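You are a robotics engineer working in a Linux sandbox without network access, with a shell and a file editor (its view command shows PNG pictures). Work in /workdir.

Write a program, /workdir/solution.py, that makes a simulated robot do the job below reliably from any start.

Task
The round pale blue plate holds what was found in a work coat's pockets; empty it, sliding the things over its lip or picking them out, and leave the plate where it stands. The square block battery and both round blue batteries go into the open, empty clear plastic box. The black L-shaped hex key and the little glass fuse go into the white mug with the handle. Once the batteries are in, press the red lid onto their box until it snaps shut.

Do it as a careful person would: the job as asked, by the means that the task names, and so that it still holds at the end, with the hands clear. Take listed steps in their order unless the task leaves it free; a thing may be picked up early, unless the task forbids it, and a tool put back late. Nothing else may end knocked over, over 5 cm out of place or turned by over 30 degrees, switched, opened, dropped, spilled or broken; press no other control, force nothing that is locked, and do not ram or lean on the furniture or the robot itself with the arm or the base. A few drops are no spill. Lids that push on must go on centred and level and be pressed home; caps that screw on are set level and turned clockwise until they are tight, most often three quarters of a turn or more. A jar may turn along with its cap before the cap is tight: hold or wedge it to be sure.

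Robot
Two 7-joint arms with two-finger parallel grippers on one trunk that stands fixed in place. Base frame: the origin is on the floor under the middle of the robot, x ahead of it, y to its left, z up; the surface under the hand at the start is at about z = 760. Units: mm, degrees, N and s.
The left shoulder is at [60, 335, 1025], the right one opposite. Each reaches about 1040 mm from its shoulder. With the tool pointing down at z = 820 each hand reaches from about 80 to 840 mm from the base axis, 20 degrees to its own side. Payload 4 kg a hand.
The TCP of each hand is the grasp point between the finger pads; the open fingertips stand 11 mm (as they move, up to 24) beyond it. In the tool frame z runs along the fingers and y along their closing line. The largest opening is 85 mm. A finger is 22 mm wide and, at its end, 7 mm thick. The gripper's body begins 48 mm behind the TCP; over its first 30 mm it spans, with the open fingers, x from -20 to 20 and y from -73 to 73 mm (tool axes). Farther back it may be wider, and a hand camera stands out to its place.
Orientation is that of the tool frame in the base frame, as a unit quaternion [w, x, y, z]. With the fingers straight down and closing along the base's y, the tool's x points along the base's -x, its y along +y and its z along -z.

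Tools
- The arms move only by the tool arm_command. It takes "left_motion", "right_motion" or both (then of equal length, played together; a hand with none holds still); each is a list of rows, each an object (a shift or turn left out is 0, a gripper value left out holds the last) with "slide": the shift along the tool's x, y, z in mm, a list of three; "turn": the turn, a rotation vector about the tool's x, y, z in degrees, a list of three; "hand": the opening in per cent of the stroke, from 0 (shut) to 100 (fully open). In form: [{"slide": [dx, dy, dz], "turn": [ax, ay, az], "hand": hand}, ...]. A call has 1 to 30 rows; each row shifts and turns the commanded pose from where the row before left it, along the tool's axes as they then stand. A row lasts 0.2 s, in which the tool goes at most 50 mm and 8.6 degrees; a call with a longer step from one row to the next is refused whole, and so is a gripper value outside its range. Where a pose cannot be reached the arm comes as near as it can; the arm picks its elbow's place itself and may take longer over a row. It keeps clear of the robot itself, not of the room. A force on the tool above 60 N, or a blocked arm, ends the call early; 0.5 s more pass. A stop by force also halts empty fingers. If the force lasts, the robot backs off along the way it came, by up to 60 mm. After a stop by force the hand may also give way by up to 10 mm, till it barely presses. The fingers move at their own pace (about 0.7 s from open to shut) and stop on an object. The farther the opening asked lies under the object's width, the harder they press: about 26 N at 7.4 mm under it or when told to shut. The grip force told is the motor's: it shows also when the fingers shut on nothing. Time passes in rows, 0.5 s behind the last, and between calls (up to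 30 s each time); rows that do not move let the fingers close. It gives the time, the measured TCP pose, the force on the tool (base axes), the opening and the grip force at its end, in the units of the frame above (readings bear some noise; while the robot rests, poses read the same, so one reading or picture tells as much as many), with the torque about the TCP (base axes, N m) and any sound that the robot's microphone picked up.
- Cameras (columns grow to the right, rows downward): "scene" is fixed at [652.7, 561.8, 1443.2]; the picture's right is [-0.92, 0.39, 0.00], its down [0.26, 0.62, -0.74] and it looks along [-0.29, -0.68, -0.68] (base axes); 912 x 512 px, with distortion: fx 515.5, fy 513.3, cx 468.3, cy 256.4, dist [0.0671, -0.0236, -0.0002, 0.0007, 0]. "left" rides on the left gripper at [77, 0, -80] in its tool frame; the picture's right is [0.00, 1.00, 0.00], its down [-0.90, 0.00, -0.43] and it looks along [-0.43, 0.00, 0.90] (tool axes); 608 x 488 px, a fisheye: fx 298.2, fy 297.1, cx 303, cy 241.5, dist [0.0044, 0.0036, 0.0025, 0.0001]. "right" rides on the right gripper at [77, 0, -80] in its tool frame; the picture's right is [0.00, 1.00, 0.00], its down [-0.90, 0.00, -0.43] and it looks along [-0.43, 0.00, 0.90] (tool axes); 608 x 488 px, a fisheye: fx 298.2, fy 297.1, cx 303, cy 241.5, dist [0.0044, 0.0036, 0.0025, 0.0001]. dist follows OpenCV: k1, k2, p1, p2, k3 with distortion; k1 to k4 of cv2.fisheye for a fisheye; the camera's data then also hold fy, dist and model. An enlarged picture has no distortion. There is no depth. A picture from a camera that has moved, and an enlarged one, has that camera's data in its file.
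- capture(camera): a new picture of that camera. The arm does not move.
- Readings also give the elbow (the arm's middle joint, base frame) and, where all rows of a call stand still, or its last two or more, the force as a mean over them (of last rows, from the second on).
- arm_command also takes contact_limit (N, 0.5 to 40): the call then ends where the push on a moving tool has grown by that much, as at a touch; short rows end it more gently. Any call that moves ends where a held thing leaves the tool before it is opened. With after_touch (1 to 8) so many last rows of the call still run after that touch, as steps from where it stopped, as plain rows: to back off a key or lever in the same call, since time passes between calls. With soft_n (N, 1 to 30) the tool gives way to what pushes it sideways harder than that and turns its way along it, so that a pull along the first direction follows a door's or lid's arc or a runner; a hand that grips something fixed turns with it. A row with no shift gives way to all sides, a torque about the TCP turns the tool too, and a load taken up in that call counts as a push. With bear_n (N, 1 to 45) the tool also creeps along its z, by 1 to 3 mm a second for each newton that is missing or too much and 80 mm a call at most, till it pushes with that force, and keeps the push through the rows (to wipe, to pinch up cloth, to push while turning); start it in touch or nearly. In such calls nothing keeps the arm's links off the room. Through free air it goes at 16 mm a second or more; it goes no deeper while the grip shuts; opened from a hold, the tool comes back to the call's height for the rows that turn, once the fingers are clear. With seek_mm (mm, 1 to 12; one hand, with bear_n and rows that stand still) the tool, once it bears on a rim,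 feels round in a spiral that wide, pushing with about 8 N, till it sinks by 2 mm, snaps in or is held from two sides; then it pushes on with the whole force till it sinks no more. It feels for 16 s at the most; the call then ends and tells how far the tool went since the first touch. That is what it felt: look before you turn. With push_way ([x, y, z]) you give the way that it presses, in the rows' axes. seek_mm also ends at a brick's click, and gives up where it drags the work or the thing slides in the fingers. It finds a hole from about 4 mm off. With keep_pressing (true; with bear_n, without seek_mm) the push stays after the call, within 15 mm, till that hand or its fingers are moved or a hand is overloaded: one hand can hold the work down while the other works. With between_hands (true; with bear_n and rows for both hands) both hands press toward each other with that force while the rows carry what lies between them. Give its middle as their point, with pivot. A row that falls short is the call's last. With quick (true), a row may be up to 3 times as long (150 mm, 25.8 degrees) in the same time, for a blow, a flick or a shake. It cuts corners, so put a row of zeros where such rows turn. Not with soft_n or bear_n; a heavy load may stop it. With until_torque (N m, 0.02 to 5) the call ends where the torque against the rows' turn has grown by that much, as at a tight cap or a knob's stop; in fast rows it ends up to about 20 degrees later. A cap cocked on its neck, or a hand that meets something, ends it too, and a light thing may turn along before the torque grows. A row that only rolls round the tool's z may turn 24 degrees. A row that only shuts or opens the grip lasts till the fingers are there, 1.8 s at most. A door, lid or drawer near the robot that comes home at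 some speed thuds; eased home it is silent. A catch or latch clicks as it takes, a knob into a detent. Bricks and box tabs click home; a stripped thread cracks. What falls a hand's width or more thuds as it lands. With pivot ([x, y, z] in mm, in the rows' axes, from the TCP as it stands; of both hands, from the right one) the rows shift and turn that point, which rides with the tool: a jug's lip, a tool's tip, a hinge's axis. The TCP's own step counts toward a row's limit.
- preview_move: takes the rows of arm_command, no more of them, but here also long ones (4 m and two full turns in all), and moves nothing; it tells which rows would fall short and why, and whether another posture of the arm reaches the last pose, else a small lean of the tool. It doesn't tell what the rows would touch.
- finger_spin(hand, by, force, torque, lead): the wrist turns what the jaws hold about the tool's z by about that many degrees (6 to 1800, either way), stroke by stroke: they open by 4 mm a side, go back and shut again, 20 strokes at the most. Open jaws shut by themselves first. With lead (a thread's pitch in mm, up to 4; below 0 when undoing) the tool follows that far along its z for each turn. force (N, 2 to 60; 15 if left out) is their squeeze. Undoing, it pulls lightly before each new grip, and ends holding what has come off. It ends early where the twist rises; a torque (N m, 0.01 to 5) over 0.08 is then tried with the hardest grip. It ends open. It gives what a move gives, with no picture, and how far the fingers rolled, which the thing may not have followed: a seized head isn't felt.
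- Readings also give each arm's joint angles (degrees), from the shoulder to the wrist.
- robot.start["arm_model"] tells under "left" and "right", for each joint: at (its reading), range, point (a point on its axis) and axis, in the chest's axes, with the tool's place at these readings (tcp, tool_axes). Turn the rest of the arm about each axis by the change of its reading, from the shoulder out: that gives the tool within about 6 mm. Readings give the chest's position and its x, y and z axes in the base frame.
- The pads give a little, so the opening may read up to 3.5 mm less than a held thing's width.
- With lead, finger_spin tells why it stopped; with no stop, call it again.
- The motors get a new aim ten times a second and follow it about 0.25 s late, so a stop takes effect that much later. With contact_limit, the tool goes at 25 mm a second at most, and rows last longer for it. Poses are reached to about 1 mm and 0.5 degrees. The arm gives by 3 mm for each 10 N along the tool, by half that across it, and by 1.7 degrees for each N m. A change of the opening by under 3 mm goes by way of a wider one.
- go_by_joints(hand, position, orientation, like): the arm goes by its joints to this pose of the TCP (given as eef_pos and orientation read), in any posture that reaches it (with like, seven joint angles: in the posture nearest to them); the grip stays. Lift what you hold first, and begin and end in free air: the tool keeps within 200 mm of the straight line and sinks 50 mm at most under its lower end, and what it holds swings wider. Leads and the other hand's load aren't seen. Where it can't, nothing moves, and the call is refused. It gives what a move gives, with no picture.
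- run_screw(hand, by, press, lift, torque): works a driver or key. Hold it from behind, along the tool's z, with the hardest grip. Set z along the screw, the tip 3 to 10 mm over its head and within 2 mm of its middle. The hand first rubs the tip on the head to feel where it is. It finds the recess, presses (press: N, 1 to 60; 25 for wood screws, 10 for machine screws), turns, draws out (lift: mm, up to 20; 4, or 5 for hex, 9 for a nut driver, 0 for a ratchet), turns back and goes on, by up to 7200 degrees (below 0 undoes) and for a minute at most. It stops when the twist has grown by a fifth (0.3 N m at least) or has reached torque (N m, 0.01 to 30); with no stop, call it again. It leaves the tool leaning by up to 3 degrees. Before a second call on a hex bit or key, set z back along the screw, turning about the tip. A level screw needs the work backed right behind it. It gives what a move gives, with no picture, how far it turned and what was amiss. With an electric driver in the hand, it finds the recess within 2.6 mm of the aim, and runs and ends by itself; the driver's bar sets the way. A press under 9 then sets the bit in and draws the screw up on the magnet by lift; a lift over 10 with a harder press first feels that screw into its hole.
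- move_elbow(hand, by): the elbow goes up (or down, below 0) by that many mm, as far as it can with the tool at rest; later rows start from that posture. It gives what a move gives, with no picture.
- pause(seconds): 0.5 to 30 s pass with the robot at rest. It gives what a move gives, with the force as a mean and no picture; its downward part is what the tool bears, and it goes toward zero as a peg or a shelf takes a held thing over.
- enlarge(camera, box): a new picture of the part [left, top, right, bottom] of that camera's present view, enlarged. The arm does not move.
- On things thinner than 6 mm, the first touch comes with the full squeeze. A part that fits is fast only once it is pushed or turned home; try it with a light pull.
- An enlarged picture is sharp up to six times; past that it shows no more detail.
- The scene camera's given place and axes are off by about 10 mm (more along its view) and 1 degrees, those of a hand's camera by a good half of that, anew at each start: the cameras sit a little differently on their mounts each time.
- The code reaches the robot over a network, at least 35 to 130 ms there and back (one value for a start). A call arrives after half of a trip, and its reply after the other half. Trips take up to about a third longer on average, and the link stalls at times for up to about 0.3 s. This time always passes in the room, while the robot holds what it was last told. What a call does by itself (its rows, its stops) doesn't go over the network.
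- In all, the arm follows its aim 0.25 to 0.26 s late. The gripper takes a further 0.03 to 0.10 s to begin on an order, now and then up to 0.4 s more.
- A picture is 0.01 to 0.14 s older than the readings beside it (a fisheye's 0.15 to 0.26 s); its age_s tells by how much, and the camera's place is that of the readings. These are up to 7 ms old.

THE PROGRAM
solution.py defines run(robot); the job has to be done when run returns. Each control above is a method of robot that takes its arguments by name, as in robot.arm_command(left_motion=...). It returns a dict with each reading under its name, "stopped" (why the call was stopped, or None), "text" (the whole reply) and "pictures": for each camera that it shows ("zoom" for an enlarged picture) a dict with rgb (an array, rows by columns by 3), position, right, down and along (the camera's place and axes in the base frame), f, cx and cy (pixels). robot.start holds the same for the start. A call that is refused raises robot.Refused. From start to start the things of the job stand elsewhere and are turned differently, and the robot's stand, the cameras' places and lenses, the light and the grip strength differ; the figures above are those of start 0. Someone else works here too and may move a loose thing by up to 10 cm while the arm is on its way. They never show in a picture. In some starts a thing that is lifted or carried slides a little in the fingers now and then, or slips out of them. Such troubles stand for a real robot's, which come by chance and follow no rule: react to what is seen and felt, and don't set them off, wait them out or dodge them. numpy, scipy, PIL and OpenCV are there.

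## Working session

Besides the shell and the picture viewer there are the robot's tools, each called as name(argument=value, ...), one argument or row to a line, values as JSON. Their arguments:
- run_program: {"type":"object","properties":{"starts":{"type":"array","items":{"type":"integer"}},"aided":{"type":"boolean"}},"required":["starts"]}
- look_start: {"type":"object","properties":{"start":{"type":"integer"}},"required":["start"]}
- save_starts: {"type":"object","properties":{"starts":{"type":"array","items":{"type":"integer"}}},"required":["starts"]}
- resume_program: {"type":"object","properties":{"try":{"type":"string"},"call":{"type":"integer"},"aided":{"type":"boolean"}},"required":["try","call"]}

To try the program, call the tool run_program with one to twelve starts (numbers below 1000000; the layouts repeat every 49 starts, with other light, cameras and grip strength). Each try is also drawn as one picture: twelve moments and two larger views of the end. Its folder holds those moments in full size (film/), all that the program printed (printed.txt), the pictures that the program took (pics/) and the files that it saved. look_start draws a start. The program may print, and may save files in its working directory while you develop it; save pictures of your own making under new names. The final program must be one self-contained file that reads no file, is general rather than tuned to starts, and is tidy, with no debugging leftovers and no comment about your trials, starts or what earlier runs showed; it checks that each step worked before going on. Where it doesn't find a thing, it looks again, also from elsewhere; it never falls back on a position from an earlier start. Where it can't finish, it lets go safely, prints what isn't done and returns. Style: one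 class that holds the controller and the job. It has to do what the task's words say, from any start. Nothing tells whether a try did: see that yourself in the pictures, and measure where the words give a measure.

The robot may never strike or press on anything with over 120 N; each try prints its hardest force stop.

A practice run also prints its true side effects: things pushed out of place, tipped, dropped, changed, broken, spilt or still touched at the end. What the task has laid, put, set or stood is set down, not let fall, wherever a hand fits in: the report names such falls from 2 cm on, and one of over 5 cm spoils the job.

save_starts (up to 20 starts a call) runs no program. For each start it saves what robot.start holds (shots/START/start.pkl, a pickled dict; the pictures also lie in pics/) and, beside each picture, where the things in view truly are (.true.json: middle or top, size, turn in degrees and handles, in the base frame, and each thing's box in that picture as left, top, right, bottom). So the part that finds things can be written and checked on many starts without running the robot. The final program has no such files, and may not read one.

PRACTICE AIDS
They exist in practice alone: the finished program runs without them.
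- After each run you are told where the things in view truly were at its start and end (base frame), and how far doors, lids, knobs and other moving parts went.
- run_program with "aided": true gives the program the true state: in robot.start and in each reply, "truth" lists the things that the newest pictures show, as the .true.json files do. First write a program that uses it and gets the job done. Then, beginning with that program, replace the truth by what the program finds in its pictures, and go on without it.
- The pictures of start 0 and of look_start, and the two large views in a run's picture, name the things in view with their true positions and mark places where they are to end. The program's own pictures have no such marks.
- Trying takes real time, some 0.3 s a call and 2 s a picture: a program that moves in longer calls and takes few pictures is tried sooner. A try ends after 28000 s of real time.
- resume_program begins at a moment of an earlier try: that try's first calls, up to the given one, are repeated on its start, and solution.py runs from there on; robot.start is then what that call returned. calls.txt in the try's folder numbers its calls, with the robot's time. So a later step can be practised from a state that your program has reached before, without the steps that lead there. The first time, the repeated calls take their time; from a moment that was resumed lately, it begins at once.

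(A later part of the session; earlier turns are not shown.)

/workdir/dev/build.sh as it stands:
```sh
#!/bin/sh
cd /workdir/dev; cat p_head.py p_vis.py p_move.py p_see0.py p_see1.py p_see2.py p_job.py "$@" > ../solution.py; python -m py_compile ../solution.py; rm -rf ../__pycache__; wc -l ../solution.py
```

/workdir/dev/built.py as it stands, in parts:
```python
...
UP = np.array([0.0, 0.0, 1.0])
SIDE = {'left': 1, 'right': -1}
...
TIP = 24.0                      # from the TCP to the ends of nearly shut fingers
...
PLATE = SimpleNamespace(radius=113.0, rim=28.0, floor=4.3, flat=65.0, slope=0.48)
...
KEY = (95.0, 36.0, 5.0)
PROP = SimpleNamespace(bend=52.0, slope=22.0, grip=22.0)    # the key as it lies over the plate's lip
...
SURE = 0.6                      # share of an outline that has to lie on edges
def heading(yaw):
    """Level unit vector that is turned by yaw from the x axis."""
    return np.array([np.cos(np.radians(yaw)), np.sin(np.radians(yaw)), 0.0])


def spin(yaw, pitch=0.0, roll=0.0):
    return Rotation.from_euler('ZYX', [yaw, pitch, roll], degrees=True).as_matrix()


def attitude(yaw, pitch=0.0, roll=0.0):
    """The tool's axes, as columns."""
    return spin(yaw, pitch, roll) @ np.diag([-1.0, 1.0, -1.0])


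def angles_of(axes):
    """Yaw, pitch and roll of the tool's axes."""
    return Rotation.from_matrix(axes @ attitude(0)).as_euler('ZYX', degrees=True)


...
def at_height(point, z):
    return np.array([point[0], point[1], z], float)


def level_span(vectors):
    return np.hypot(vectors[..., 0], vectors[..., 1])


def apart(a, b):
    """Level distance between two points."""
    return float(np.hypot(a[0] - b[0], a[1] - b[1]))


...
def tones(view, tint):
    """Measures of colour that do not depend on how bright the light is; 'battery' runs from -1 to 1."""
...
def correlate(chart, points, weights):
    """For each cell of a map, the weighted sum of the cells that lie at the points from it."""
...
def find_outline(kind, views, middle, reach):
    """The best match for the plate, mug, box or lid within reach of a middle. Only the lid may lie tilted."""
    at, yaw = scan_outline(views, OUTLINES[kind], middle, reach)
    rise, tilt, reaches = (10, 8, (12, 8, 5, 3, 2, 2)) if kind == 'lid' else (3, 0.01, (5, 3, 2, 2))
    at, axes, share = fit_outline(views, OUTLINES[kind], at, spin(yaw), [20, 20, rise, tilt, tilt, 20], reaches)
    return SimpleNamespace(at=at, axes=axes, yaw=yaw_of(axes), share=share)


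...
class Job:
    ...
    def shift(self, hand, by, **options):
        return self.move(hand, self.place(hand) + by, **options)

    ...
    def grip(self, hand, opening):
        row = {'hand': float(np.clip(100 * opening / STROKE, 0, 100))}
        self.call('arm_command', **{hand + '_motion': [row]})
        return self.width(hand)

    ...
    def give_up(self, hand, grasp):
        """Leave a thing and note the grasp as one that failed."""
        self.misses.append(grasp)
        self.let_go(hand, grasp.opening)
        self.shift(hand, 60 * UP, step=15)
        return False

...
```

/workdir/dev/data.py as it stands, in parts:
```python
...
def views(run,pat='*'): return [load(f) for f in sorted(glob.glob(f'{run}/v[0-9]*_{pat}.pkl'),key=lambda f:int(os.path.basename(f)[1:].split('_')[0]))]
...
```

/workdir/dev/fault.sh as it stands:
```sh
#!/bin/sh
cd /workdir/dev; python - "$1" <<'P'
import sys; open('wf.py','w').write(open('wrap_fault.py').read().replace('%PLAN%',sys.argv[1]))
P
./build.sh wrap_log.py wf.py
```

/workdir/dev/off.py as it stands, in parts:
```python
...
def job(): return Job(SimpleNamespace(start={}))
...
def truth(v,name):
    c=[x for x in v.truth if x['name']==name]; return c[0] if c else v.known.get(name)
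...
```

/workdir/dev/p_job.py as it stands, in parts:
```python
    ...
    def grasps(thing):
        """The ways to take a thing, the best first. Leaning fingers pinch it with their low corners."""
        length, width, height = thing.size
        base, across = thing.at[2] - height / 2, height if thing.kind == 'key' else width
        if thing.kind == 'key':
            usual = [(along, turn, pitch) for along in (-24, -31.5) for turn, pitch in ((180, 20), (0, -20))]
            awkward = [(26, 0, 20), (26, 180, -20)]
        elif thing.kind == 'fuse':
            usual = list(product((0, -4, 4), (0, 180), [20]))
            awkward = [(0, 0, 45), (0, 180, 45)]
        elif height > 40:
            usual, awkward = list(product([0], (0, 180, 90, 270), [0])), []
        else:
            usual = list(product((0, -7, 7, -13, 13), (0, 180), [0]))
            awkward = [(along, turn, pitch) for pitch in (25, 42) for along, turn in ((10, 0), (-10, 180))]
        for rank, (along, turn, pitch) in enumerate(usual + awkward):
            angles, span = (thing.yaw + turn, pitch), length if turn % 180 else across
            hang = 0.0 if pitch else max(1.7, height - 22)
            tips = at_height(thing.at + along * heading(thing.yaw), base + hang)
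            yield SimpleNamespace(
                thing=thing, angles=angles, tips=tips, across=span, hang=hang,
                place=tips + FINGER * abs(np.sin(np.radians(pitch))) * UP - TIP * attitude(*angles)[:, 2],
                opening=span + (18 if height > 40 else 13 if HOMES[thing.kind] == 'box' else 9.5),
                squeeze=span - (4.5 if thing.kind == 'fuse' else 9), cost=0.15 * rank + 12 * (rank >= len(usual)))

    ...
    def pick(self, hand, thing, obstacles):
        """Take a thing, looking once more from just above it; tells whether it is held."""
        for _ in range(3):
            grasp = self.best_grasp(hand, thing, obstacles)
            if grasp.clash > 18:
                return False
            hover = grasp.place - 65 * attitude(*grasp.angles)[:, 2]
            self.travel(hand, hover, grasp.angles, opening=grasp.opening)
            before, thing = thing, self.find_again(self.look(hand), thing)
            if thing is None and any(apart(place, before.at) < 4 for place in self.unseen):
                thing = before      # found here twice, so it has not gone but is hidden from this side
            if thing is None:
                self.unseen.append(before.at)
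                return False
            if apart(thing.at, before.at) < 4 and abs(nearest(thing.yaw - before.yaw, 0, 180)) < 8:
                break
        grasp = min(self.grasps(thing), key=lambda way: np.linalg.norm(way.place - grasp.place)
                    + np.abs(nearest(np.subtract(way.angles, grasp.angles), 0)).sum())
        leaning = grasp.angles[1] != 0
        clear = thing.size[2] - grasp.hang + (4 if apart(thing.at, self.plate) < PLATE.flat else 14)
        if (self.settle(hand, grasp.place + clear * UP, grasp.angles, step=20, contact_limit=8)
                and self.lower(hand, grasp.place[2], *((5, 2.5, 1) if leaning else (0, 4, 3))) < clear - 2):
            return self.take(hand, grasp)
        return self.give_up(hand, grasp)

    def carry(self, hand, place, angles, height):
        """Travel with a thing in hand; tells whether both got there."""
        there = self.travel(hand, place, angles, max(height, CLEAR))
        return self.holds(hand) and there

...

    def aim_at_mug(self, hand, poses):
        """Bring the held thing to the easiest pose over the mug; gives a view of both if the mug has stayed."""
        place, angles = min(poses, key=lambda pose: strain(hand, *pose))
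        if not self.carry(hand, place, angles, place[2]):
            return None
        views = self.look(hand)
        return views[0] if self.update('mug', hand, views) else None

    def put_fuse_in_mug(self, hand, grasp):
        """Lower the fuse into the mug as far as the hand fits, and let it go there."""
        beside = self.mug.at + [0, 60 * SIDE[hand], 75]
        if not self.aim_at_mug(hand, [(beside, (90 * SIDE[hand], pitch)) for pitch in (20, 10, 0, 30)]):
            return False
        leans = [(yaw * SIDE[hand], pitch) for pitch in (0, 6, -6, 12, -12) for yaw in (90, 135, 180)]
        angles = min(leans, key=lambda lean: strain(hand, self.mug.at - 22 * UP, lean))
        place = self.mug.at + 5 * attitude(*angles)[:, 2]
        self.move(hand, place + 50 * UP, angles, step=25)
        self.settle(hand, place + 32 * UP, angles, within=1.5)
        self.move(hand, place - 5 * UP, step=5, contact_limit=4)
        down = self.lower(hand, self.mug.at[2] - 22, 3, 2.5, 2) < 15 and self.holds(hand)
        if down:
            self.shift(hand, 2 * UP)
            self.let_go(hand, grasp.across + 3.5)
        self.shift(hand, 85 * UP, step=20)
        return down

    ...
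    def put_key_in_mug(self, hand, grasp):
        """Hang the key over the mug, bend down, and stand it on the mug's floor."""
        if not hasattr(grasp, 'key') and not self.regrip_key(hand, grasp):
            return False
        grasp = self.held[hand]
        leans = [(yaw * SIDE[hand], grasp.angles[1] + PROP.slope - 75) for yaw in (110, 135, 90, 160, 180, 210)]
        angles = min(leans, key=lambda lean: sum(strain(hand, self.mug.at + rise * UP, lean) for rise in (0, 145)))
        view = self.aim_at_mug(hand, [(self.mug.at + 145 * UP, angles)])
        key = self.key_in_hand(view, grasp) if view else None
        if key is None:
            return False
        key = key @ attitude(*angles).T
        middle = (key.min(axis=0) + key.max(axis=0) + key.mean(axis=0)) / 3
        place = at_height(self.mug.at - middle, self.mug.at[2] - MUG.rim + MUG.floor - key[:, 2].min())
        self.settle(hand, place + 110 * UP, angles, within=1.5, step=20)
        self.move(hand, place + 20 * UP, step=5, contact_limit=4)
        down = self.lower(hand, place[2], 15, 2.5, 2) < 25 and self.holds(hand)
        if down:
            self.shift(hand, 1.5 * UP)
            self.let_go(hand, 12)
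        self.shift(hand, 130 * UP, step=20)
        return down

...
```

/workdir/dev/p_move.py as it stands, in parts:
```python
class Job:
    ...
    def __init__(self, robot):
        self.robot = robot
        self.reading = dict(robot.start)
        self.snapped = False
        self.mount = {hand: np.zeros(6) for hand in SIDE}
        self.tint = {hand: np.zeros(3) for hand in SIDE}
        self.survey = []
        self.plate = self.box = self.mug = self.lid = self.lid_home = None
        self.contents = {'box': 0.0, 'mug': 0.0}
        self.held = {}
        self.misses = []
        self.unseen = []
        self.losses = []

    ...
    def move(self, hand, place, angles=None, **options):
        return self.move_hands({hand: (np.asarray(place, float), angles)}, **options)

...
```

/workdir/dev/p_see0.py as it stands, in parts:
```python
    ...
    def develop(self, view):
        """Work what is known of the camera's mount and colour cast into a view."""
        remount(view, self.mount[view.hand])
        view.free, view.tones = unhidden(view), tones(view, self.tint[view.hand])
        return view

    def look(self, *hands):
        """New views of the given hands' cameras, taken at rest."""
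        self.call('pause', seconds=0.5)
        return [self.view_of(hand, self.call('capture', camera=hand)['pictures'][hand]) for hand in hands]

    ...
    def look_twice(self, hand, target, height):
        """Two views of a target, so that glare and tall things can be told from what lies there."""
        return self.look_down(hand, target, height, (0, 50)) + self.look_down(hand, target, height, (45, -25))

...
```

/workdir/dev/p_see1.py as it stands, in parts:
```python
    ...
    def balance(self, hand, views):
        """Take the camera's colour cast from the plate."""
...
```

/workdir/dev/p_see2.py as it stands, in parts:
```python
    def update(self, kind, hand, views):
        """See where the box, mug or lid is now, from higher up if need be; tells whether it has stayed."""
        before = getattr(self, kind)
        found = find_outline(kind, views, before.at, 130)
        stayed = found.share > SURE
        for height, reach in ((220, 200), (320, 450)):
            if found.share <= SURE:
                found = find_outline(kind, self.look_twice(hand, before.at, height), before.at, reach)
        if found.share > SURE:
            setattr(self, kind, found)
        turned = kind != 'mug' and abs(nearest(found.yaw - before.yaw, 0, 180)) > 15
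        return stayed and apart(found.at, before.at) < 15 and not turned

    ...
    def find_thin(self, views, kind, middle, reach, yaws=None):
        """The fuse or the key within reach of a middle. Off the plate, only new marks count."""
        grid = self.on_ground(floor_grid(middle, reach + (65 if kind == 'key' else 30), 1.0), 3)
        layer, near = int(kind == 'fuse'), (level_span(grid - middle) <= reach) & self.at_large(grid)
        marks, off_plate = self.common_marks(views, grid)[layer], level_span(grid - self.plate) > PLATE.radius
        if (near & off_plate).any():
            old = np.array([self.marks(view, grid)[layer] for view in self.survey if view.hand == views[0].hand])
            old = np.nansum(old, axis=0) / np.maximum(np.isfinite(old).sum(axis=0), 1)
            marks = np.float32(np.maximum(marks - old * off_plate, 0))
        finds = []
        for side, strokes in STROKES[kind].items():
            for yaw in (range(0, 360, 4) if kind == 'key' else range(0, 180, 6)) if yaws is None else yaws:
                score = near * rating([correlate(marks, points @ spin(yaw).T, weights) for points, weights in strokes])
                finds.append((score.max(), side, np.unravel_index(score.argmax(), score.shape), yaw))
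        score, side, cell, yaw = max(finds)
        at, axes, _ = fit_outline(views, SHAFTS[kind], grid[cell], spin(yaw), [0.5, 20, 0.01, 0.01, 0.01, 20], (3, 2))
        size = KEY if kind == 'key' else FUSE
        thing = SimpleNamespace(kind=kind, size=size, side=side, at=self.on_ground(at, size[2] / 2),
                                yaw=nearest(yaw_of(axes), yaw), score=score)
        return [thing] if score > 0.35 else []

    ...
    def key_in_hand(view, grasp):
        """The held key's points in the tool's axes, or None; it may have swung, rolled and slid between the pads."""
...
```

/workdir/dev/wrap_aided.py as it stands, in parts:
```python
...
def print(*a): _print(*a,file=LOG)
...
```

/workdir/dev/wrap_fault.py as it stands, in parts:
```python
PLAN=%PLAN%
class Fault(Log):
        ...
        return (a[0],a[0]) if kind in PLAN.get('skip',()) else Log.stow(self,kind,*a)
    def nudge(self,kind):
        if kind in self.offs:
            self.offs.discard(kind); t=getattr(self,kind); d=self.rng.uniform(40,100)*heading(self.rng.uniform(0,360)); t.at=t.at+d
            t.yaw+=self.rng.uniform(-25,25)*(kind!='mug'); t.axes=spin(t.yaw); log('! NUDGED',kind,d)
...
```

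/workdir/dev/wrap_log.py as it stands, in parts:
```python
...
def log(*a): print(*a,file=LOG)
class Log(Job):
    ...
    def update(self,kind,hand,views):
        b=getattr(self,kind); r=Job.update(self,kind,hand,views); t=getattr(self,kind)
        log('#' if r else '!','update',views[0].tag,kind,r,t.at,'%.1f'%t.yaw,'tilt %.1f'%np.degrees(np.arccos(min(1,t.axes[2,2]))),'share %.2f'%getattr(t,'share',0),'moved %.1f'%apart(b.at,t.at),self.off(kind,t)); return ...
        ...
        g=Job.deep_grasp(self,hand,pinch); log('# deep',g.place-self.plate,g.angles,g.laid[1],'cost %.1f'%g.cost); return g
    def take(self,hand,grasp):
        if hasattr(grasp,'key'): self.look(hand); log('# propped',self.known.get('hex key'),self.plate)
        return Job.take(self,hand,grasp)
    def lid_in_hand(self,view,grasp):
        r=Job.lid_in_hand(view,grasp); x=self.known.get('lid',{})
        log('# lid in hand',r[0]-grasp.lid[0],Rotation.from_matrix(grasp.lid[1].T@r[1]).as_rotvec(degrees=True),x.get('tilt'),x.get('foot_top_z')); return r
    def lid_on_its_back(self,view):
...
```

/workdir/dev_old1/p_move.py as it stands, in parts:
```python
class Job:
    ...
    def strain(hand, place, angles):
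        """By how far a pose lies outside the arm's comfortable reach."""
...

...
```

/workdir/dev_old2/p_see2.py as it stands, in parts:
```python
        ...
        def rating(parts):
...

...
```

```bash
cd /workdir/dev; python - <<'E'
s=open('p_see0.py').read()+'\0'+open('p_see1.py').read()+'\0'+open('p_see2.py').read()
old=s[s.index("        before = getattr(self, kind)\n        found = find_outline(kind, views, before.at, 130)"):s.index("        turned = kind != 'mug'")]
new='''        before = getattr(self, kind)
        found = max((find_outline(kind, views, before.at, reach) for reach in (6, 130)), key=lambda find: find.share)
        stayed = seen = found.share > (0.7 * SURE if apart(found.at, before.at) < 4 else SURE)
        for height, reach in ((220, 200), (320, 450)):
            if not seen:
                found = find_outline(kind, self.look_twice(hand, before.at, height), before.at, reach)
                seen = found.share > SURE
        if seen:
            setattr(self, kind, found)
'''
s=s.replace(old,new)
for n,t in zip(('p_see0','p_see1','p_see2'),s.split('\0')): open(n+'.py','w').write(t)
s=open('p_job.py').read()
s=s.replace('''    def aim_at_mug(self, hand, poses):
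        """Bring the held thing to the easiest pose over the mug; gives a view of both if the mug has stayed."""
        place, angles = min(poses, key=lambda pose: strain(hand, *pose))
        if not self.carry(hand, place, angles, place[2]):
''','''    def aim_at_mug(self, hand, offset, leans, depth=0):
        """Bring the held thing over the mug, a new way each time; gives a view of both if the mug has stayed."""
        place = self.mug.at + offset
        self.aims.append(min(leans, key=lambda lean: strain(hand, place, lean) + strain(hand, place - depth * UP, lean)
                             + 3 * self.aims.count(lean)))
        if not self.carry(hand, place, self.aims[-1], place[2]):
''')
s=s.replace('''        beside = self.mug.at + [0, 60 * SIDE[hand], 75]
        if not self.aim_at_mug(hand, [(beside, (90 * SIDE[hand], pitch)) for pitch in (20, 10, 0, 30)]):
''','''        if not self.aim_at_mug(hand, [0, 60 * SIDE[hand], 75], list(product([90 * SIDE[hand]], (20, 10, 0, 30)))):
''')
s=s.replace('''        angles = min(leans, key=lambda lean: sum(strain(hand, self.mug.at + rise * UP, lean) for rise in (0, 145)))
        view = self.aim_at_mug(hand, [(self.mug.at + 145 * UP, angles)])
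        key = self.key_in_hand(view, grasp) if view else None
''','''        view = self.aim_at_mug(hand, 135 * UP, leans, 135)
        key, angles = self.key_in_hand(view, grasp) if view else None, self.aims[-1]
''')
open('p_job.py','w').write(s)
s=open('p_move.py').read()
s=s.replace("        self.unseen = []\n","        self.aims = []\n        self.unseen = []\n")
open('p_move.py','w').write(s)
E
cat > k3.py <<'E'
from off import *
for r in ['040_start2020','040_start4','040_start24','040_start8']:
    V=views('/workdir/runs/'+r,'aim_at_mug*')[1:]; J=job()
    A=views('/workdir/runs/'+r,'survey*'); J.plate=V[0].state['plate']; J.mount['right']=V[0].mount
    J.balance('right',[J.develop(v) for v in A if v.hand=='right']); out=[]
    for v in V:
        J.develop(v); m=v.state['mug']['at']
        f=find_outline('mug',[v],m,6); away=max(find_outline('mug',[v],m+d*heading(a),6).share for a in range(0,360,45) for d in (20,40,70))
        p=round(angles_of(v.tool[1])[1])+53; frame,tool=spin(180,22),attitude(0,p)
        g=SimpleNamespace(thing=SimpleNamespace(kind='key',size=KEY,side=1,at=np.zeros(3),yaw=0),key=((-(22-47.5)*frame[:,0]+tool@[5,0,TIP])@tool,tool.T@frame))
        k=J.key_in_hand(v,g); x=truth(v,'hex key'); k=k@v.tool[1].T+v.tool[0]
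        out.append('%.2f/%.2f d%.1f k%s %.2f dz%.0f'%(f.share,away,apart(f.at,m),g.dbg[0].astype(int),g.dbg[1],k[:,2].min()-x['foot_top_z'][0]))
    print(r,*out[::3],sep='\n  ')
E
python k3.py
```

```text
040_start2020
  0.87/0.37 d1.0 k[-4  0  0] 0.82 dz7
  0.85/0.38 d0.6 k[-2 10  0] 0.81 dz6
  0.85/0.39 d0.9 k[ 2 10  0] 0.79 dz2
  0.85/0.35 d1.0 k[-2  0  0] 0.85 dz6
  0.86/0.38 d0.5 k[-2 10  0] 0.82 dz6
  0.85/0.39 d0.7 k[-2 10  0] 0.82 dz6
  0.88/0.33 d0.8 k[-6  0 -3] 0.79 dz10
040_start4
  0.80/0.43 d1.1 k[-4  0  0] 0.86 dz7
  0.48/0.42 d0.6 k[-6  0 -3] 0.85 dz11
  0.76/0.42 d1.1 k[-4  0 -3] 0.82 dz7
  0.67/0.42 d1.1 k[-4  0 -3] 0.86 dz8
  0.60/0.42 d1.1 k[-2  0  0] 0.86 dz5
  0.49/0.40 d1.1 k[-2  0  0] 0.87 dz5
  0.49/0.36 d1.1 k[0 0 0] 0.83 dz2
  0.70/0.39 d0.9 k[-4  0 -3] 0.84 dz6
  0.74/0.42 d1.3 k[-4  0 -3] 0.81 dz8
  0.60/0.40 d1.2 k[-4  0 -3] 0.81 dz7
040_start24
  0.92/0.92 d1.0 k[-6  0 -3] 0.60 dz9
040_start8
  0.91/0.90 d1.4 k[ 0 10  3] 0.83 dz2
```

```bash
cd /workdir/dev; cat > k4.py <<'E'
from off import *
from multiprocessing import Pool
def one(r):
    V=views(r,'aim_at_mug*'); V=V[:2]+V[3:12:2] if '040' in r else V[:2]
    if not V or 'state' not in vars(V[0]): return []
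    J=job(); A=views(r,'survey*'); J.plate=V[0].state['plate']; J.mount['right']=V[0].mount
    J.balance('right',[J.develop(v) for v in A if v.hand=='right']); out=[]
    for v in V:
        J.develop(v); x=truth(v,'mug'); m=at_height(np.array(x['centre'])-18.7*heading(x['yaw']),855); row=[]; p=v.tones['pale'].copy()
        for k in (0,1,2,3):
            v.tones['pale']=p+k*v.tones['grey']
            f=find_outline('mug',[v],m+[30,-20,0],130); row+=[f.share,min(apart(f.at,m),9.9)]
        out.append((r[-13:],v.tag[:2],round(angles_of(v.tool[1])[1]),row))
    return out
R=sorted(glob.glob('/workdir/runs/040*')+glob.glob('/workdir/runs/038*'))
with Pool(6) as P: O=sum(P.map(one,R),[])
for o in O:
    if o[2]<0: print(*o[:3],' '.join('%.2f/%.1f'%tuple(o[3][i:i+2]) for i in range(0,8,2)))
A=np.array([o[3] for o in O if o[2]>=0]); print(len(A),A.min(0).round(2).tolist(),A.max(0).round(2).tolist())
E
nproc; python k4.py
```

```text
2
040_start2020 43 -18 0.15/9.9 0.25/9.9 0.89/0.7 0.89/0.7
040_start2020 49 -18 0.13/9.9 0.20/9.9 0.25/9.9 0.40/9.9
040_start2020 60 -18 0.11/9.9 0.19/9.9 0.25/9.9 0.32/9.9
040_start2020 66 -18 0.13/9.9 0.15/9.9 0.30/9.9 0.38/9.9
040_start2020 84 -18 0.15/9.9 0.13/9.9 0.23/9.9 0.36/9.9
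040_start2020 90 -18 0.14/9.9 0.10/9.9 0.32/9.9 0.40/9.9
s/040_start24 40 -38 0.91/1.4 0.91/1.2 0.89/1.2 0.89/1.2
ns/040_start4 46 -18 0.18/9.9 0.21/9.9 0.36/9.9 0.45/9.9
ns/040_start4 52 -18 0.15/9.9 0.29/9.9 0.31/9.9 0.46/9.9
ns/040_start4 63 -18 0.15/9.9 0.24/9.9 0.32/9.9 0.43/9.9
ns/040_start4 69 -18 0.15/9.9 0.24/9.9 0.33/9.9 0.38/9.9
ns/040_start4 80 -18 0.15/9.9 0.24/9.9 0.31/9.9 0.36/9.9
ns/040_start4 86 -18 0.18/9.9 0.25/9.9 0.39/9.9 0.49/9.9
ns/040_start8 44 -38 0.91/2.0 0.89/1.6 0.88/1.4 0.88/1.3
28 [0.89, 0.19, 0.88, 0.36, 0.88, 0.35, 0.87, 0.34] [1.0, 2.42, 1.0, 2.44, 1.0, 2.46, 1.0, 2.47]
```

```bash
cd /workdir/dev; python - <<'E'
s=open('p_see0.py').read()+'\0'+open('p_see1.py').read()+'\0'+open('p_see2.py').read()
old=s[s.index("        stayed = seen = found.share >"):s.index("        turned = kind != 'mug'")]
new='''        stayed = found.share > SURE
        for height, reach in ((220, 200), (320, 450)):
            if found.share <= SURE:
                found = find_outline(kind, self.look_twice(hand, before.at, height), before.at, reach)
        if found.share > SURE:
            setattr(self, kind, found)
'''
s=s.replace(old,new)
for n,t in zip(('p_see0','p_see1','p_see2'),s.split('\0')): open(n+'.py','w').write(t)
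s=open('p_job.py').read()
a=s.index("    def aim_at_mug(self"); b=s.index("        leans = [(yaw * SIDE[hand], pitch) for pitch in (0, 6")
s=s[:a]+'''    def fresh_lean(self, hand, leans, places):
        """The easiest of the angles at these places; one that was used before gives way to another view."""
        self.leans.append(min(leans, key=lambda lean: sum(strain(hand, place, lean) for place in places)
                              + 3 * self.leans.count(lean)))
        return self.leans[-1]

    def aim_at_mug(self, hand, yaw, height):
        """Bring the held thing near the mug and look into it; tells whether the mug has stayed in its place."""
        place = self.mug.at + 60 * heading(yaw) + height * UP
        angles = self.fresh_lean(hand, product([yaw], (20, 10, 0, 30)), [place])
        return self.carry(hand, place, angles, place[2]) and self.update('mug', hand, self.look(hand))

    def put_fuse_in_mug(self, hand, grasp):
        """Lower the fuse into the mug as far as the hand fits, and let it go there."""
        if not self.aim_at_mug(hand, 90 * SIDE[hand], 75):
            return False
'''+s[b:]
a=s.index("        leans = [(yaw * SIDE[hand], grasp.angles[1] + PROP"); b=s.index("        if key is None:")
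s=s[:a]+'''        leans = product(SIDE[hand] * np.array([110, 135, 90, 160, 180]), [grasp.angles[1] + PROP.slope - 75])
        angles = self.fresh_lean(hand, leans, [self.mug.at, self.mug.at + 135 * UP])
        if not self.aim_at_mug(hand, angles[0], 125) or self.move(hand, self.mug.at + 135 * UP, angles, step=20):
            return False
        key = self.key_in_hand(*self.look(hand), grasp)
'''+s[b:]
open('p_job.py','w').write(s)
s=open('p_move.py').read()
s=s.replace("self.aims = []","self.leans = []")
open('p_move.py','w').write(s)
E
sed -n '/def put_key_in_mug/,/def stow/p' p_job.py; python k2.py | tail -1; ./build.sh wrap_log.py
```

```text
    def put_key_in_mug(self, hand, grasp):
        """Hang the key over the mug, bend down, and stand it on the mug's floor."""
        if not hasattr(grasp, 'key') and not self.regrip_key(hand, grasp):
            return False
        grasp = self.held[hand]
        leans = product(SIDE[hand] * np.array([110, 135, 90, 160, 180]), [grasp.angles[1] + PROP.slope - 75])
        angles = self.fresh_lean(hand, leans, [self.mug.at, self.mug.at + 135 * UP])
        if not self.aim_at_mug(hand, angles[0], 125) or self.move(hand, self.mug.at + 135 * UP, angles, step=20):
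            return False
        key = self.key_in_hand(*self.look(hand), grasp)
        if key is None:
            return False
        key = key @ attitude(*angles).T
        middle = (key.min(axis=0) + key.max(axis=0) + key.mean(axis=0)) / 3
        place = at_height(self.mug.at - middle, self.mug.at[2] - MUG.rim + MUG.floor - key[:, 2].min())
        self.settle(hand, place + 110 * UP, angles, within=1.5, step=20)
        self.move(hand, place + 20 * UP, step=5, contact_limit=4)
        down = self.lower(hand, place[2], 15, 2.5, 2) < 25 and self.holds(hand)
        if down:
            self.shift(hand, 1.5 * UP)
            self.let_go(hand, 12)
        self.shift(hand, 130 * UP, step=20)
        return down

    def stow(self, kind, count, put):
38 [347. -68.] [ -20.7 -311.2] [180.5  20. ] (np.int64(-75), 35) [-75.  -2.   0.] cost -3.1 (-110, -18.0) 0.0 0.02s
1345 ../solution.py
```

```bash
cd /workdir/dev; python - <<'E'
s=open('p_see0.py').read()+'\0'+open('p_see1.py').read()+'\0'+open('p_see2.py').read()
old=s[s.index("                score = near * rating([correlate(marks"):s.index("                finds.append((score.max(), side")]
new='''                parts = [correlate(marks, points @ spin(yaw).T, weights) for points, weights in strokes]
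                if kind == 'key':       # a free end that lies over the plate's lip does not show in the maps
                    over_lip = ~off_plate & (level_span(grid - 35 * heading(yaw) - self.plate) > PLATE.radius)
                    parts[0] = np.maximum(parts[0], 0.35 * over_lip)
                score = near * rating(parts)
'''
s=s.replace(old,new)
for n,t in zip(('p_see0','p_see1','p_see2'),s.split('\0')): open(n+'.py','w').write(t)
s=open('p_job.py').read()
s=s.replace("awkward = [(26, 0, 20), (26, 180, -20)]","awkward = [(22, 0, 20), (15, 180, 20), (22, 180, -20)]")
s=s.replace("*((5, 2.5, 1) if leaning else (0, 4, 3))","*((clear - 4, 2.5, 1) if leaning else (0, 4, 3))")
open('p_job.py','w').write(s)
s=open('wrap_fault.py').read()
s=s.replace("    def nudge(self",'''    def take(self,hand,grasp):
        if hasattr(grasp,'key') and 'deep' in self.offs:
            self.offs.discard('deep'); self.grip(hand,0); self.shift(hand,20*UP,step=6); log('! DEEP DROP'); return self.give_up(hand,grasp)
        return Log.take(self,hand,grasp)
    def close_box(self): return 'lid' in PLAN.get('skip',()) or Log.close_box(self)
    def nudge(self''')
open('wrap_fault.py','w').write(s)
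s=open('wrap_log.py').read()
s=s.replace("if hasattr(grasp,'key'): self.look(hand); log(","if hasattr(grasp,'key'): log(")
s=s.replace("self.known.get('hex key'),self.plate)","[self.known.get('hex key',{}).get(k) for k in('tilt','foot_top_z')])")
open('wrap_log.py','w').write(s)
E
grep -n "clear - 4" p_job.py; ./fault.sh "dict(drop=[],frac=[0],p=0,off=['deep'],skip=['lid'])"
```

```text
68:                and self.lower(hand, grasp.place[2], *((clear - 4, 2.5, 1) if leaning else (0, 4, 3))) < clear - 2):
1392 ../solution.py
```

run_program(
  starts=[2020,4,35,14],
  aided=true,
)

```text
start 2020: the program ran to its end; ended at 428 s after 276 calls; force stops 0; side effects: none; picture: runs/041_start2020/film.png
truly, at the start (base frame, mm): block battery middle [379.0, -3.0, 788.0], turned -90.0 degrees; food box middle [440.0, 340.0, 797.0], turned -90.0 degrees; aa battery middle [328.0, 56.0, 771.0], turned -94.0 degrees; aa battery middle [297.0, 18.0, 772.0], turned -88.0 degrees; glass fuse middle [389.0, 67.0, 767.0], turned -90.0 degrees; mug middle [329.0, -307.0, 807.0], turned 86.0 degrees; hex key middle [351.0, 30.0, 767.0], turned 0.0 degrees; plate middle [347.0, 32.0, 774.0], turned -90.0 degrees; brown wire middle [229.0, -31.0, 762.0]; lid middle [560.0, -50.0, 778.0], turned -90.0 degrees; extension lead coupler middle [482.0, 79.0, 768.0], turned -57.0 degrees; white wire middle [222.0, -38.0, 762.0]; red wire tangle middle [209.0, -32.0, 762.0], turned -89.0 degrees; extension lead plug middle [523.0, 111.0, 768.0], turned -51.0 degrees; black extension lead middle [401.0, 172.0, 765.0]; thin black cable middle [273.0, 150.0, 763.0]
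truly, at the end (base frame, mm): block battery middle [440.0, 340.0, 794.0], turned 0.0 degrees; food box middle [440.0, 340.0, 796.0], turned -90.0 degrees; aa battery middle [442.0, 360.0, 777.0], turned 0.0 degrees; aa battery middle [444.0, 309.0, 777.0], turned 0.0 degrees; glass fuse middle [331.0, -323.0, 770.0], turned -85.0 degrees; mug middle [329.0, -307.0, 807.0], turned 86.0 degrees; hex key middle [320.0, -324.0, 808.0], turned 43.0 degrees; flex bracket middle [336.0, 438.0, 770.0], turned -90.0 degrees; kitchen scale tare button middle [484.0, -295.0, 779.0], slid to -0.0 (shut 0.0, open 2.0); battery bracket middle [338.0, 471.0, 770.0], turned -90.0 degrees; screen flex cable middle [293.0, 428.0, 770.0], turned -90.0 degrees; opened phone middle [307.0, 447.0, 767.0], turned -90.0 degrees; tweezer leaf middle [290.0, 361.0, 767.0], turned to 3.2 degrees (shut 3.0, open 0.0); used cotton swab middle [409.0, 487.0, 765.0], turned -69.0 degrees; silicone repair mat middle [368.0, 478.0, 763.0], turned -90.0 degrees; bent tweezers middle [295.0, 369.0, 763.0], turned 41.0 degrees
truly, parts that move: kitchen scale tare button slides from 0 (shut) to 2 (open) mm: -0 at the start, -0 to -0 on the way, -0 at the end; tweezer leaf turns from 3 (shut) to 0 (open) degrees: 3.2 at the start, 3.2 to 3.2 on the way, 3.2 at the end; screwdriver swivel cap turns from 0 (shut) to 360 (open) degrees: 0 at the start, 0 to 0 on the way, 0 at the end
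Done.

start 4: the program ran to its end; ended at 417 s after 278 calls; force stops 0; side effects: none; picture: runs/041_start4/film.png
truly, at the start (base frame, mm): block battery middle [529.0, -3.0, 788.0], turned -90.0 degrees; food box middle [590.0, 340.0, 797.0], turned -90.0 degrees; aa battery middle [478.0, 56.0, 771.0], turned -94.0 degrees; aa battery middle [447.0, 18.0, 772.0], turned -88.0 degrees; glass fuse middle [539.0, 67.0, 767.0], turned -90.0 degrees; mug middle [405.0, -309.0, 807.0], turned 91.0 degrees; hex key middle [501.0, 30.0, 767.0], turned 0.0 degrees; cross bit middle [374.0, 292.0, 775.0], turned 10.0 degrees; precision screwdriver middle [377.0, 234.0, 772.0], turned 10.0 degrees; old toothbrush middle [398.0, 301.0, 771.0], turned -79.0 degrees; screwdriver swivel cap middle [380.0, 167.0, 769.0], turned to 0.0 degrees (shut 0.0, open 360.0); plate middle [497.0, 32.0, 774.0], turned -90.0 degrees; thin black cable middle [423.0, 150.0, 763.0]; tweezer leaf middle [440.0, 361.0, 767.0], turned to 3.2 degrees (shut 3.0, open 0.0); brown wire middle [379.0, -31.0, 762.0]; white wire middle [372.0, -38.0, 762.0]
truly, at the end (base frame, mm): block battery middle [590.0, 340.0, 794.0], turned 0.0 degrees; food box middle [590.0, 340.0, 796.0], turned -90.0 degrees; aa battery middle [593.0, 360.0, 777.0], turned 0.0 degrees; aa battery middle [593.0, 315.0, 777.0], turned 0.0 degrees; glass fuse middle [403.0, -340.0, 770.0], turned -96.0 degrees; mug middle [405.0, -309.0, 807.0], turned 91.0 degrees; hex key middle [396.0, -337.0, 810.0], turned 73.0 degrees; charging port plate middle [397.0, 432.0, 769.0], turned -90.0 degrees; tweezer leaf middle [440.0, 361.0, 767.0], turned to 3.2 degrees (shut 3.0, open 0.0);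 screen flex cable middle [444.0, 428.0, 770.0], turned -90.0 degrees; old toothbrush middle [398.0, 301.0, 771.0], turned -79.0 degrees; bent tweezers middle [445.0, 369.0, 763.0], turned 41.0 degrees; cross bit middle [374.0, 292.0, 775.0], turned 10.0 degrees; speaker module middle [394.0, 447.0, 767.0], turned -90.0 degrees; board flex cable middle [443.0, 449.0, 770.0], turned -90.0 degrees; phone battery middle [445.0, 447.0, 768.0], turned -90.0 degrees
truly, parts that move: screwdriver swivel cap turns from 0 (shut) to 360 (open) degrees: 0 at the start, 0 to 0 on the way, 0 at the end; tweezer leaf turns from 3 (shut) to 0 (open) degrees: 3.2 at the start, 3.2 to 3.2 on the way, 3.2 at the end; kitchen scale tare button slides from 0 (shut) to 2 (open) mm: -0 at the start, -0 to -0 on the way, -0 at the end
Done.

start 35: the program ran to its end; ended at 430 s after 278 calls; force stops 0; side effects: none; picture: runs/041_start35/film.png
truly, at the start (base frame, mm): block battery middle [429.0, -53.0, 788.0], turned -90.0 degrees; food box middle [490.0, 290.0, 797.0], turned -90.0 degrees; aa battery middle [378.0, 6.0, 771.0], turned -94.0 degrees; aa battery middle [347.0, -32.0, 772.0], turned -88.0 degrees; glass fuse middle [439.0, 17.0, 767.0], turned -90.0 degrees; mug middle [348.0, -214.0, 807.0], turned -100.0 degrees; hex key middle [401.0, -20.0, 767.0], turned 0.0 degrees; plate middle [397.0, -18.0, 774.0], turned -90.0 degrees; lid middle [610.0, -100.0, 778.0], turned -90.0 degrees; extension lead coupler middle [532.0, 29.0, 768.0], turned -57.0 degrees; brown wire middle [279.0, -81.0, 762.0]; white wire middle [272.0, -88.0, 762.0]; red wire tangle middle [258.0, -82.0, 762.0], turned -89.0 degrees; extension lead plug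 middle [573.0, 61.0, 768.0], turned -51.0 degrees; kitchen scale tare button middle [534.0, -345.0, 779.0], slid to -0.0 (shut 0.0, open 2.0); old toothbrush middle [298.0, 251.0, 771.0], turned -79.0 degrees
truly, at the end (base frame, mm): block battery middle [488.0, 253.0, 794.0], turned 0.0 degrees; food box middle [490.0, 290.0, 796.0], turned -90.0 degrees; aa battery middle [491.0, 310.0, 777.0], turned 0.0 degrees; aa battery middle [493.0, 280.0, 777.0], turned 0.0 degrees; glass fuse middle [346.0, -206.0, 770.0], turned -71.0 degrees; mug middle [348.0, -214.0, 807.0], turned -100.0 degrees; hex key middle [342.0, -205.0, 811.0], turned 75.0 degrees; flex bracket middle [386.0, 388.0, 770.0], turned -90.0 degrees; screen flex cable middle [344.0, 378.0, 770.0], turned -90.0 degrees; board flex cable middle [343.0, 399.0, 770.0], turned -90.0 degrees; sensor ribbon middle [361.0, 453.0, 775.0]; opened phone middle [357.0, 397.0, 767.0], turned -90.0 degrees; phone battery middle [345.0, 397.0, 768.0], turned -90.0 degrees; silicone repair mat middle [418.0, 428.0, 763.0], turned -90.0 degrees; used cotton swab middle [459.0, 437.0, 765.0], turned -69.0 degrees; tweezer leaf middle [340.0, 311.0, 767.0], turned to 3.2 degrees (shut 3.0, open 0.0)
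truly, parts that move: kitchen scale tare button slides from 0 (shut) to 2 (open) mm: -0 at the start, -0 to -0 on the way, -0 at the end; tweezer leaf turns from 3 (shut) to 0 (open) degrees: 3.2 at the start, 3.2 to 3.2 on the way, 3.2 at the end; screwdriver swivel cap turns from 0 (shut) to 360 (open) degrees: 0 at the start, 0 to 0 on the way, 0 at the end
Done.

start 14: the program ran to its end; ended at 462 s after 280 calls; force stops 0; side effects: none; picture: runs/041_start14/film.png
truly, at the start (base frame, mm): block battery middle [378.0, -103.0, 788.0], turned -90.0 degrees; food box middle [440.0, 240.0, 797.0], turned -90.0 degrees; aa battery middle [328.0, -44.0, 771.0], turned -94.0 degrees; aa battery middle [297.0, -82.0, 772.0], turned -88.0 degrees; glass fuse middle [389.0, -33.0, 767.0], turned -90.0 degrees; mug middle [264.0, -320.0, 807.0], turned 8.0 degrees; hex key middle [351.0, -70.0, 767.0], turned 0.0 degrees; black extension lead middle [401.0, 72.0, 765.0]; tweezer leaf middle [290.0, 261.0, 767.0], turned to 3.2 degrees (shut 3.0, open 0.0); bent tweezers middle [295.0, 269.0, 763.0], turned 41.0 degrees; flex bracket middle [336.0, 338.0, 770.0], turned -90.0 degrees; old toothbrush middle [248.0, 201.0, 771.0], turned -79.0 degrees; screen flex cable middle [294.0, 328.0, 770.0], turned -90.0 degrees; cross bit middle [224.0, 192.0, 775.0], turned 10.0 degrees; opened phone middle [307.0, 347.0, 767.0], turned -90.0 degrees; board flex cable middle [293.0, 349.0, 770.0], turned -90.0 degrees
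truly, at the end (base frame, mm): block battery middle [439.0, 200.0, 794.0], turned 0.0 degrees; food box middle [440.0, 240.0, 796.0], turned -90.0 degrees; aa battery middle [443.0, 259.0, 777.0], turned 0.0 degrees; aa battery middle [441.0, 231.0, 777.0], turned 1.0 degrees; glass fuse middle [230.0, -322.0, 770.0], turned -176.0 degrees; mug middle [264.0, -320.0, 807.0], turned 8.0 degrees; hex key middle [238.0, -331.0, 811.0], turned 74.0 degrees; kitchen scale tare button middle [484.0, -395.0, 779.0], slid to -0.0 (shut 0.0, open 2.0); used cotton swab middle [409.0, 387.0, 765.0], turned -69.0 degrees; syringe middle [423.0, 427.0, 771.0], turned -4.0 degrees; syringe plunger middle [424.0, 461.0, 774.0], slid to -0.0 (shut 0.0, open 42.0); silicone repair mat middle [368.0, 378.0, 763.0], turned -90.0 degrees; sensor ribbon middle [311.0, 403.0, 775.0]; used cotton swab middle [370.0, 448.0, 765.0], turned 147.0 degrees; opened phone middle [307.0, 347.0, 767.0], turned -90.0 degrees; antenna cover middle [420.0, 466.0, 767.0], turned 118.0 degrees
truly, parts that move: tweezer leaf turns from 3 (shut) to 0 (open) degrees: 3.2 at the start, 3.2 to 3.2 on the way, 3.2 at the end; screwdriver swivel cap turns from 0 (shut) to 360 (open) degrees: 0 at the start, 0 to 0 on the way, 0 at the end; kitchen scale tare button slides from 0 (shut) to 2 (open) mm: -0 at the start, -0 to -0 on the way, -0 at the end; syringe plunger slides from 0 (shut) to 42 (open) mm: -0 at the start, -0 to -0 on the way, -0 at the end
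Done.
```

```bash
cd /workdir
cd runs; for r in 041_*; do echo $r; awk '/# locate key/{k=1} k&&/^[#!]/{print} k&&/lower<(regrip|put_key|pick)|grip<take|heard/{print}' $r/log.txt | sed 's/np.int64//; s/the force on the tool changed.*/T/; s/  */ /g' | grep -v "# pick True\|# regrip_key\|# put_key\|# deep\|# again\|propped" | cut -c1-170; done
```

```text
041_start14
# locate key 36 2 [ 2. -17.6 6.8] (95.0, 36.0, 5.0) -0 score 0.69 cost 0.3 clash -0.0 pitch 20 err [-2.5 -0.5] -0.1 tilt 0 z [764.0, 770.0]
 318.1 r lower<pick [312.9 -85.8 790.9] [-180 20 0] w 14.2 g 0.0 Fz -0.2 T
 319.1 r grip<take [312.8 -85.7 791. ] [-180 20 0] w 5.8 g 20.9 Fz 0.3 
 338.0 r lower<regrip_key [ 377.6 -183.8 817.9] [-75 -2 0] w 5.8 g 20.9 Fz 1.8 
 352.5 r grip<take [ 382.6 -201.7 811. ] [-75 35 0] w 6.3 g 21.3 Fz 0.9 
! DEEP DROP
! regrip_key False
! put_key_in_mug False
# update 39_arrived_r mug True [ 245.5 -322.4 854.9] 0.0 tilt 0.0 share 0.94 moved 0.0 err [-1.7 0.2] -0.0 tilt 0 z [760.0, 855.0]
! arrived key False {'box': 1664, 'mug': (178)}
# locate key 40 2 [ 20.6 -86.1 18.1] (95.0, 36.0, 5.0) 111 score 0.51 cost 12.9 clash -0.0 pitch 20 err [-0.8 0.5] 1.0 tilt 20 z [763.0, 802.0]
 393.8 r lower<pick [ 364.9 -146. 800.9] [-70 20 0] w 14.4 g 0.1 Fz 0.9 T
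 394.9 r grip<take [ 364.9 -146. 800.9] [-70 20 0] w 6.2 g 21.8 Fz 0.1 
 407.4 r lower<regrip_key [ 349.3 -148.1 809.8] [-90 -2 0] w 6.2 g 21.7 Fz -0.5 T
 409.9 r lower<regrip_key [ 348.7 -146.8 805.5] [-90 -2 0] w 5.6 g 21.0 Fz 0.2 T
 426.0 r grip<take [ 346.8 -202.9 813.9] [-90 25 0] w 6.1 g 21.6 Fz -0.5 
# update 43_aim_at_mug_r mug True [ 245.5 -322.8 855. ] 0.0 tilt 0.0 share 0.93 moved 0.4 err [-1.8 -0.2] -0.0 tilt 0 z [760.0, 855.0]
# key in hand [-2. 0. 0.] 0.85 897.0 988.0 75 [894.0, 987.0]
 445.1 r lower<put_key_in_mug [ 253.7 -328.7 862.4] [-110 -28 0] w 6.1 g 21.0 Fz 0.5 T
 446.2 r lower<put_key_in_mug [ 253.8 -328.6 862.4] [-110 -28 0] w 6.1 g 21.2 Fz -0.6 T
# update 45_arrived_r mug True [ 245.5 -322.7 854.7] 0.0 tilt 0.0 share 0.94 moved 0.1 err [-1.7 -0.1] -0.0 tilt 0 z [760.0, 855.0]
# arrived key True {'box': 1664, 'mug': (539)}
041_start2020
# locate key 36 2 [ 5. -17.7 6.8] (95.0, 36.0, 5.0) 1 score 0.70 cost 0.3 clash -0.0 pitch 20 err [-1.6 -1.1] 0.5 tilt 0 z [764.0, 769.0]
 288.3 r lower<pick [318.3 14.4 790.8] [-180 20 0] w 14.8 g 0.1 Fz 0.6 T
 289.3 r grip<take [318.2 14.4 790.8] [-180 20 0] w 5.4 g 20.3 Fz -0.3 
 307.2 r lower<regrip_key [377.2 -82.9 818.6] [-74 -2 0] w 5.4 g 20.7 Fz 2.1 
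 308.0 r lower<regrip_key [377.3 -83. 818. ] [-74 -2 0] w 5.4 g 19.9 Fz 0.4 
 321.4 r grip<take [ 383.1 -100.6 810.2] [-75 35 0] w 6.2 g 19.9 Fz 0.5 
! DEEP DROP
! regrip_key False
! put_key_in_mug False
# update 39_arrived_r mug True [ 328. -325.9 855.4] -0.0 tilt 0.0 share 1.00 moved 0.2 err [-2. -0.3] -0.0 tilt 0 z [760.0, 855.0]
! arrived key False {'box': 1500, 'mug': (307)}
# locate key 40 2 [ 27.5 -96.1 23.6] (95.0, 36.0, 5.0) 106 score 0.46 cost 0.5 clash -0.0 pitch 20 err [-3.9 0.9] 1.5 tilt 24 z [763.0, 806.0]
 362.3 r lower<pick [ 386.1 -102.3 805.1] [-74 20 0] w 14.6 g 0.0 Fz 0.6 
 365.5 r lower<pick [ 386.3 -102.4 793.3] [-74 20 0] w 14.6 g 0.1 Fz -0.5 
 366.4 r grip<take [ 386.3 -102.4 793.3] [-74 20 0] w 4.9 g 19.3 Fz 0.3 
 378.1 r lower<regrip_key [347.8 -96.5 816.1] [-90 -2 0] w 4.2 g 18.8 Fz -0.3 T
 379.4 r lower<regrip_key [348.1 -96.2 815.2] [-90 -2 0] w 4.2 g 18.2 Fz -1.4 T
 393.0 r grip<take [ 347.2 -102.6 813.3] [-90 25 0] w 6.0 g 20.1 Fz -0.2 
# update 43_aim_at_mug_r mug True [ 327.7 -326.1 856. ] -0.0 tilt 0.0 share 0.94 moved 0.3 err [-2.1 -0.1] -0.0 tilt 0 z [760.0, 855.0]
# key in hand [ 0. 10. 3.] 0.85 895.0 986.0 75 [891.0, 985.0]
 412.1 r lower<put_key_in_mug [ 335.3 -334. 871.6] [-110 -28 0] w 5.8 g 20.0 Fz 0.8 T
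 413.2 r lower<put_key_in_mug [ 335.3 -334.1 871.1] [-110 -28 0] w 5.8 g 19.9 Fz -0.7 T
# update 45_arrived_r mug True [ 327.7 -326.1 855.6] -0.0 tilt 0.0 share 0.99 moved 0.0 err [-2.1 -0.1] -0.0 tilt 0 z [760.0, 855.0]
# arrived key True {'box': 1500, 'mug': (657)}
041_start35
# locate key 36 2 [ 2. -17.6 6.8] (95.0, 36.0, 5.0) 0 score 0.70 cost 0.3 clash -0.0 pitch 20 err [-1.6 -0.7] 0.1 tilt 0 z [764.0, 770.0]
 291.0 r lower<pick [365.5 -36. 790.8] [180 20 0] w 14.0 g 0.0 Fz 1.9 T
 292.2 r grip<take [365.5 -36.2 790.9] [180 20 0] w 5.6 g 40.0 Fz -0.1 
 304.8 r lower<regrip_key [283.6 -48.6 819.6] [-165 -2 0] w 5.6 g 40.8 Fz -0.5 T
 316.7 r grip<take [271.6 -51.5 816.2] [-165 15 0] w 6.1 g 40.6 Fz 0.3 
! DEEP DROP
! regrip_key False
! put_key_in_mug False
# update 39_arrived_r mug True [ 350.7 -197.2 855.2] 0.0 tilt 0.0 share 0.99 moved 0.2 err [-0. -0.2] -0.0 tilt 0 z [760.0, 855.0]
! arrived key False {'box': 1628, 'mug': (156)}
# locate key 40 2 [-93.6 -23.5 21.9] (95.0, 36.0, 5.0) 17 score 0.45 cost 0.8 clash -0.0 pitch 20 err [-3.6 -0.4] 1.0 tilt 22 z [764.0, 804.0]
 366.9 r lower<pick [264.1 -54.8 805.2] [-163 20 0] w 14.6 g 0.1 Fz 0.5 
 370.0 r lower<pick [263.7 -53.7 792.7] [-163 20 0] w 14.6 g 0.0 Fz 0.2 
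 371.2 r grip<take [263.6 -53.8 792.9] [-163 20 0] w 5.3 g 40.2 Fz -0.5 
 381.4 r lower<regrip_key [269.4 -17.3 822.6] [-180 -2 0] w 5.3 g 40.0 Fz -0.3 T
 382.6 r lower<regrip_key [269.4 -17.2 822.1] [-180 -2 0] w 5.3 g 39.6 Fz 0.4 T
 391.0 r grip<take [265.8 -18.6 814.8] [180 15 0] w 6.3 g 40.4 Fz 0.8 
# update 43_aim_at_mug_r mug True [ 350.6 -197.1 856.3] -0.0 tilt 0.0 share 0.92 moved 0.1 err [-0. -0.4] -0.0 tilt 0 z [760.0, 855.0]
# key in hand [ 0. 10. 0.] 0.80 898.0 990.0 76 [896.0, 990.0]
 416.0 r lower<put_key_in_mug [ 357.8 -200.2 860.8] [-110 -38 0] w 6.3 g 40.6 Fz 0.3 T
# update 45_arrived_r mug True [ 350.8 -197.1 855.5] -0.0 tilt 0.0 share 0.99 moved 0.2 err [-0.1 -0.1] -0.0 tilt 0 z [760.0, 855.0]
# arrived key True {'box': 1628, 'mug': (549)}
041_start4
# locate key 36 2 [ 2. -17.8 6.8] (95.0, 36.0, 5.0) 0 score 0.68 cost 0.3 clash -0.0 pitch 20 err [-2.2 0. ] 0.2 tilt 0 z [764.0, 770.0]
 286.1 r lower<pick [465.9 15.5 790.7] [180 20 0] w 14.8 g 0.1 Fz 1.6 T
 287.1 r grip<take [465.6 15.7 790.9] [180 20 0] w 5.6 g 40.1 Fz 1.2 
 302.1 r lower<regrip_key [437.9 -68.5 817.9] [-120 -2 0] w 5.6 g 40.6 Fz 1.5 T
 316.6 r grip<take [428. -85.3 811.2] [-120 35 0] w 5.7 g 41.2 Fz -0.2 
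! DEEP DROP
! regrip_key False
! put_key_in_mug False
# update 39_arrived_r mug True [ 404.2 -327.2 853.9] 0.0 tilt 0.0 share 1.00 moved 0.6 err [-1.2 1.1] 0.0 tilt 0 z [760.0, 855.0]
! arrived key False {'box': 1580, 'mug': (305)}
# locate key 40 2 [-48.4 -80.3 20.6] (95.0, 36.0, 5.0) 58 score 0.49 cost 0.3 clash -0.0 pitch 20 err [-3.9 0.9] -3.2 tilt 21 z [764.0, 802.0]
 356.4 r lower<pick [431.9 -82.2 802.1] [-119 20 0] w 14.9 g 0.1 Fz 0.1 
 359.3 r lower<pick [431.7 -81.9 790. ] [-119 20 0] w 14.9 g 0.0 Fz 0.2 
 360.3 r grip<take [431.7 -81.9 790. ] [-119 20 0] w 5.3 g 39.5 Fz 0.3 
 370.2 r lower<regrip_key [464.4 -91.5 817.5] [-105 -2 0] w 5.3 g 39.3 Fz -0.4 T
 371.4 r lower<regrip_key [464.7 -91.7 816.9] [-105 -2 -1] w 5.3 g 39.5 Fz 0.2 T
 386.0 r grip<take [ 461.6 -100.6 811.1] [-105 35 0] w 6.2 g 40.5 Fz 0.3 
# update 43_aim_at_mug_r mug True [ 404.5 -327.6 854.8] -0.0 tilt 0.0 share 0.96 moved 0.5 err [-1.6 0.8] 0.0 tilt 0 z [760.0, 855.0]
# key in hand [ 0. 0. -3.] 0.83 899.0 990.0 76 [896.0, 990.0]
 404.4 r lower<put_key_in_mug [ 411.5 -335.4 861. ] [-110 -18 0] w 6.2 g 41.1 Fz -0.5 T
 405.4 r lower<put_key_in_mug [ 411.5 -335.4 860.9] [-110 -18 0] w 6.2 g 41.1 Fz -0.2 T
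# update 45_arrived_r mug True [ 404.7 -327.4 854.1] -0.0 tilt 0.0 share 1.00 moved 0.2 err [-1.4 0.6] 0.0 tilt 0 z [760.0, 855.0]
# arrived key True {'box': 1580, 'mug': (549)}
```

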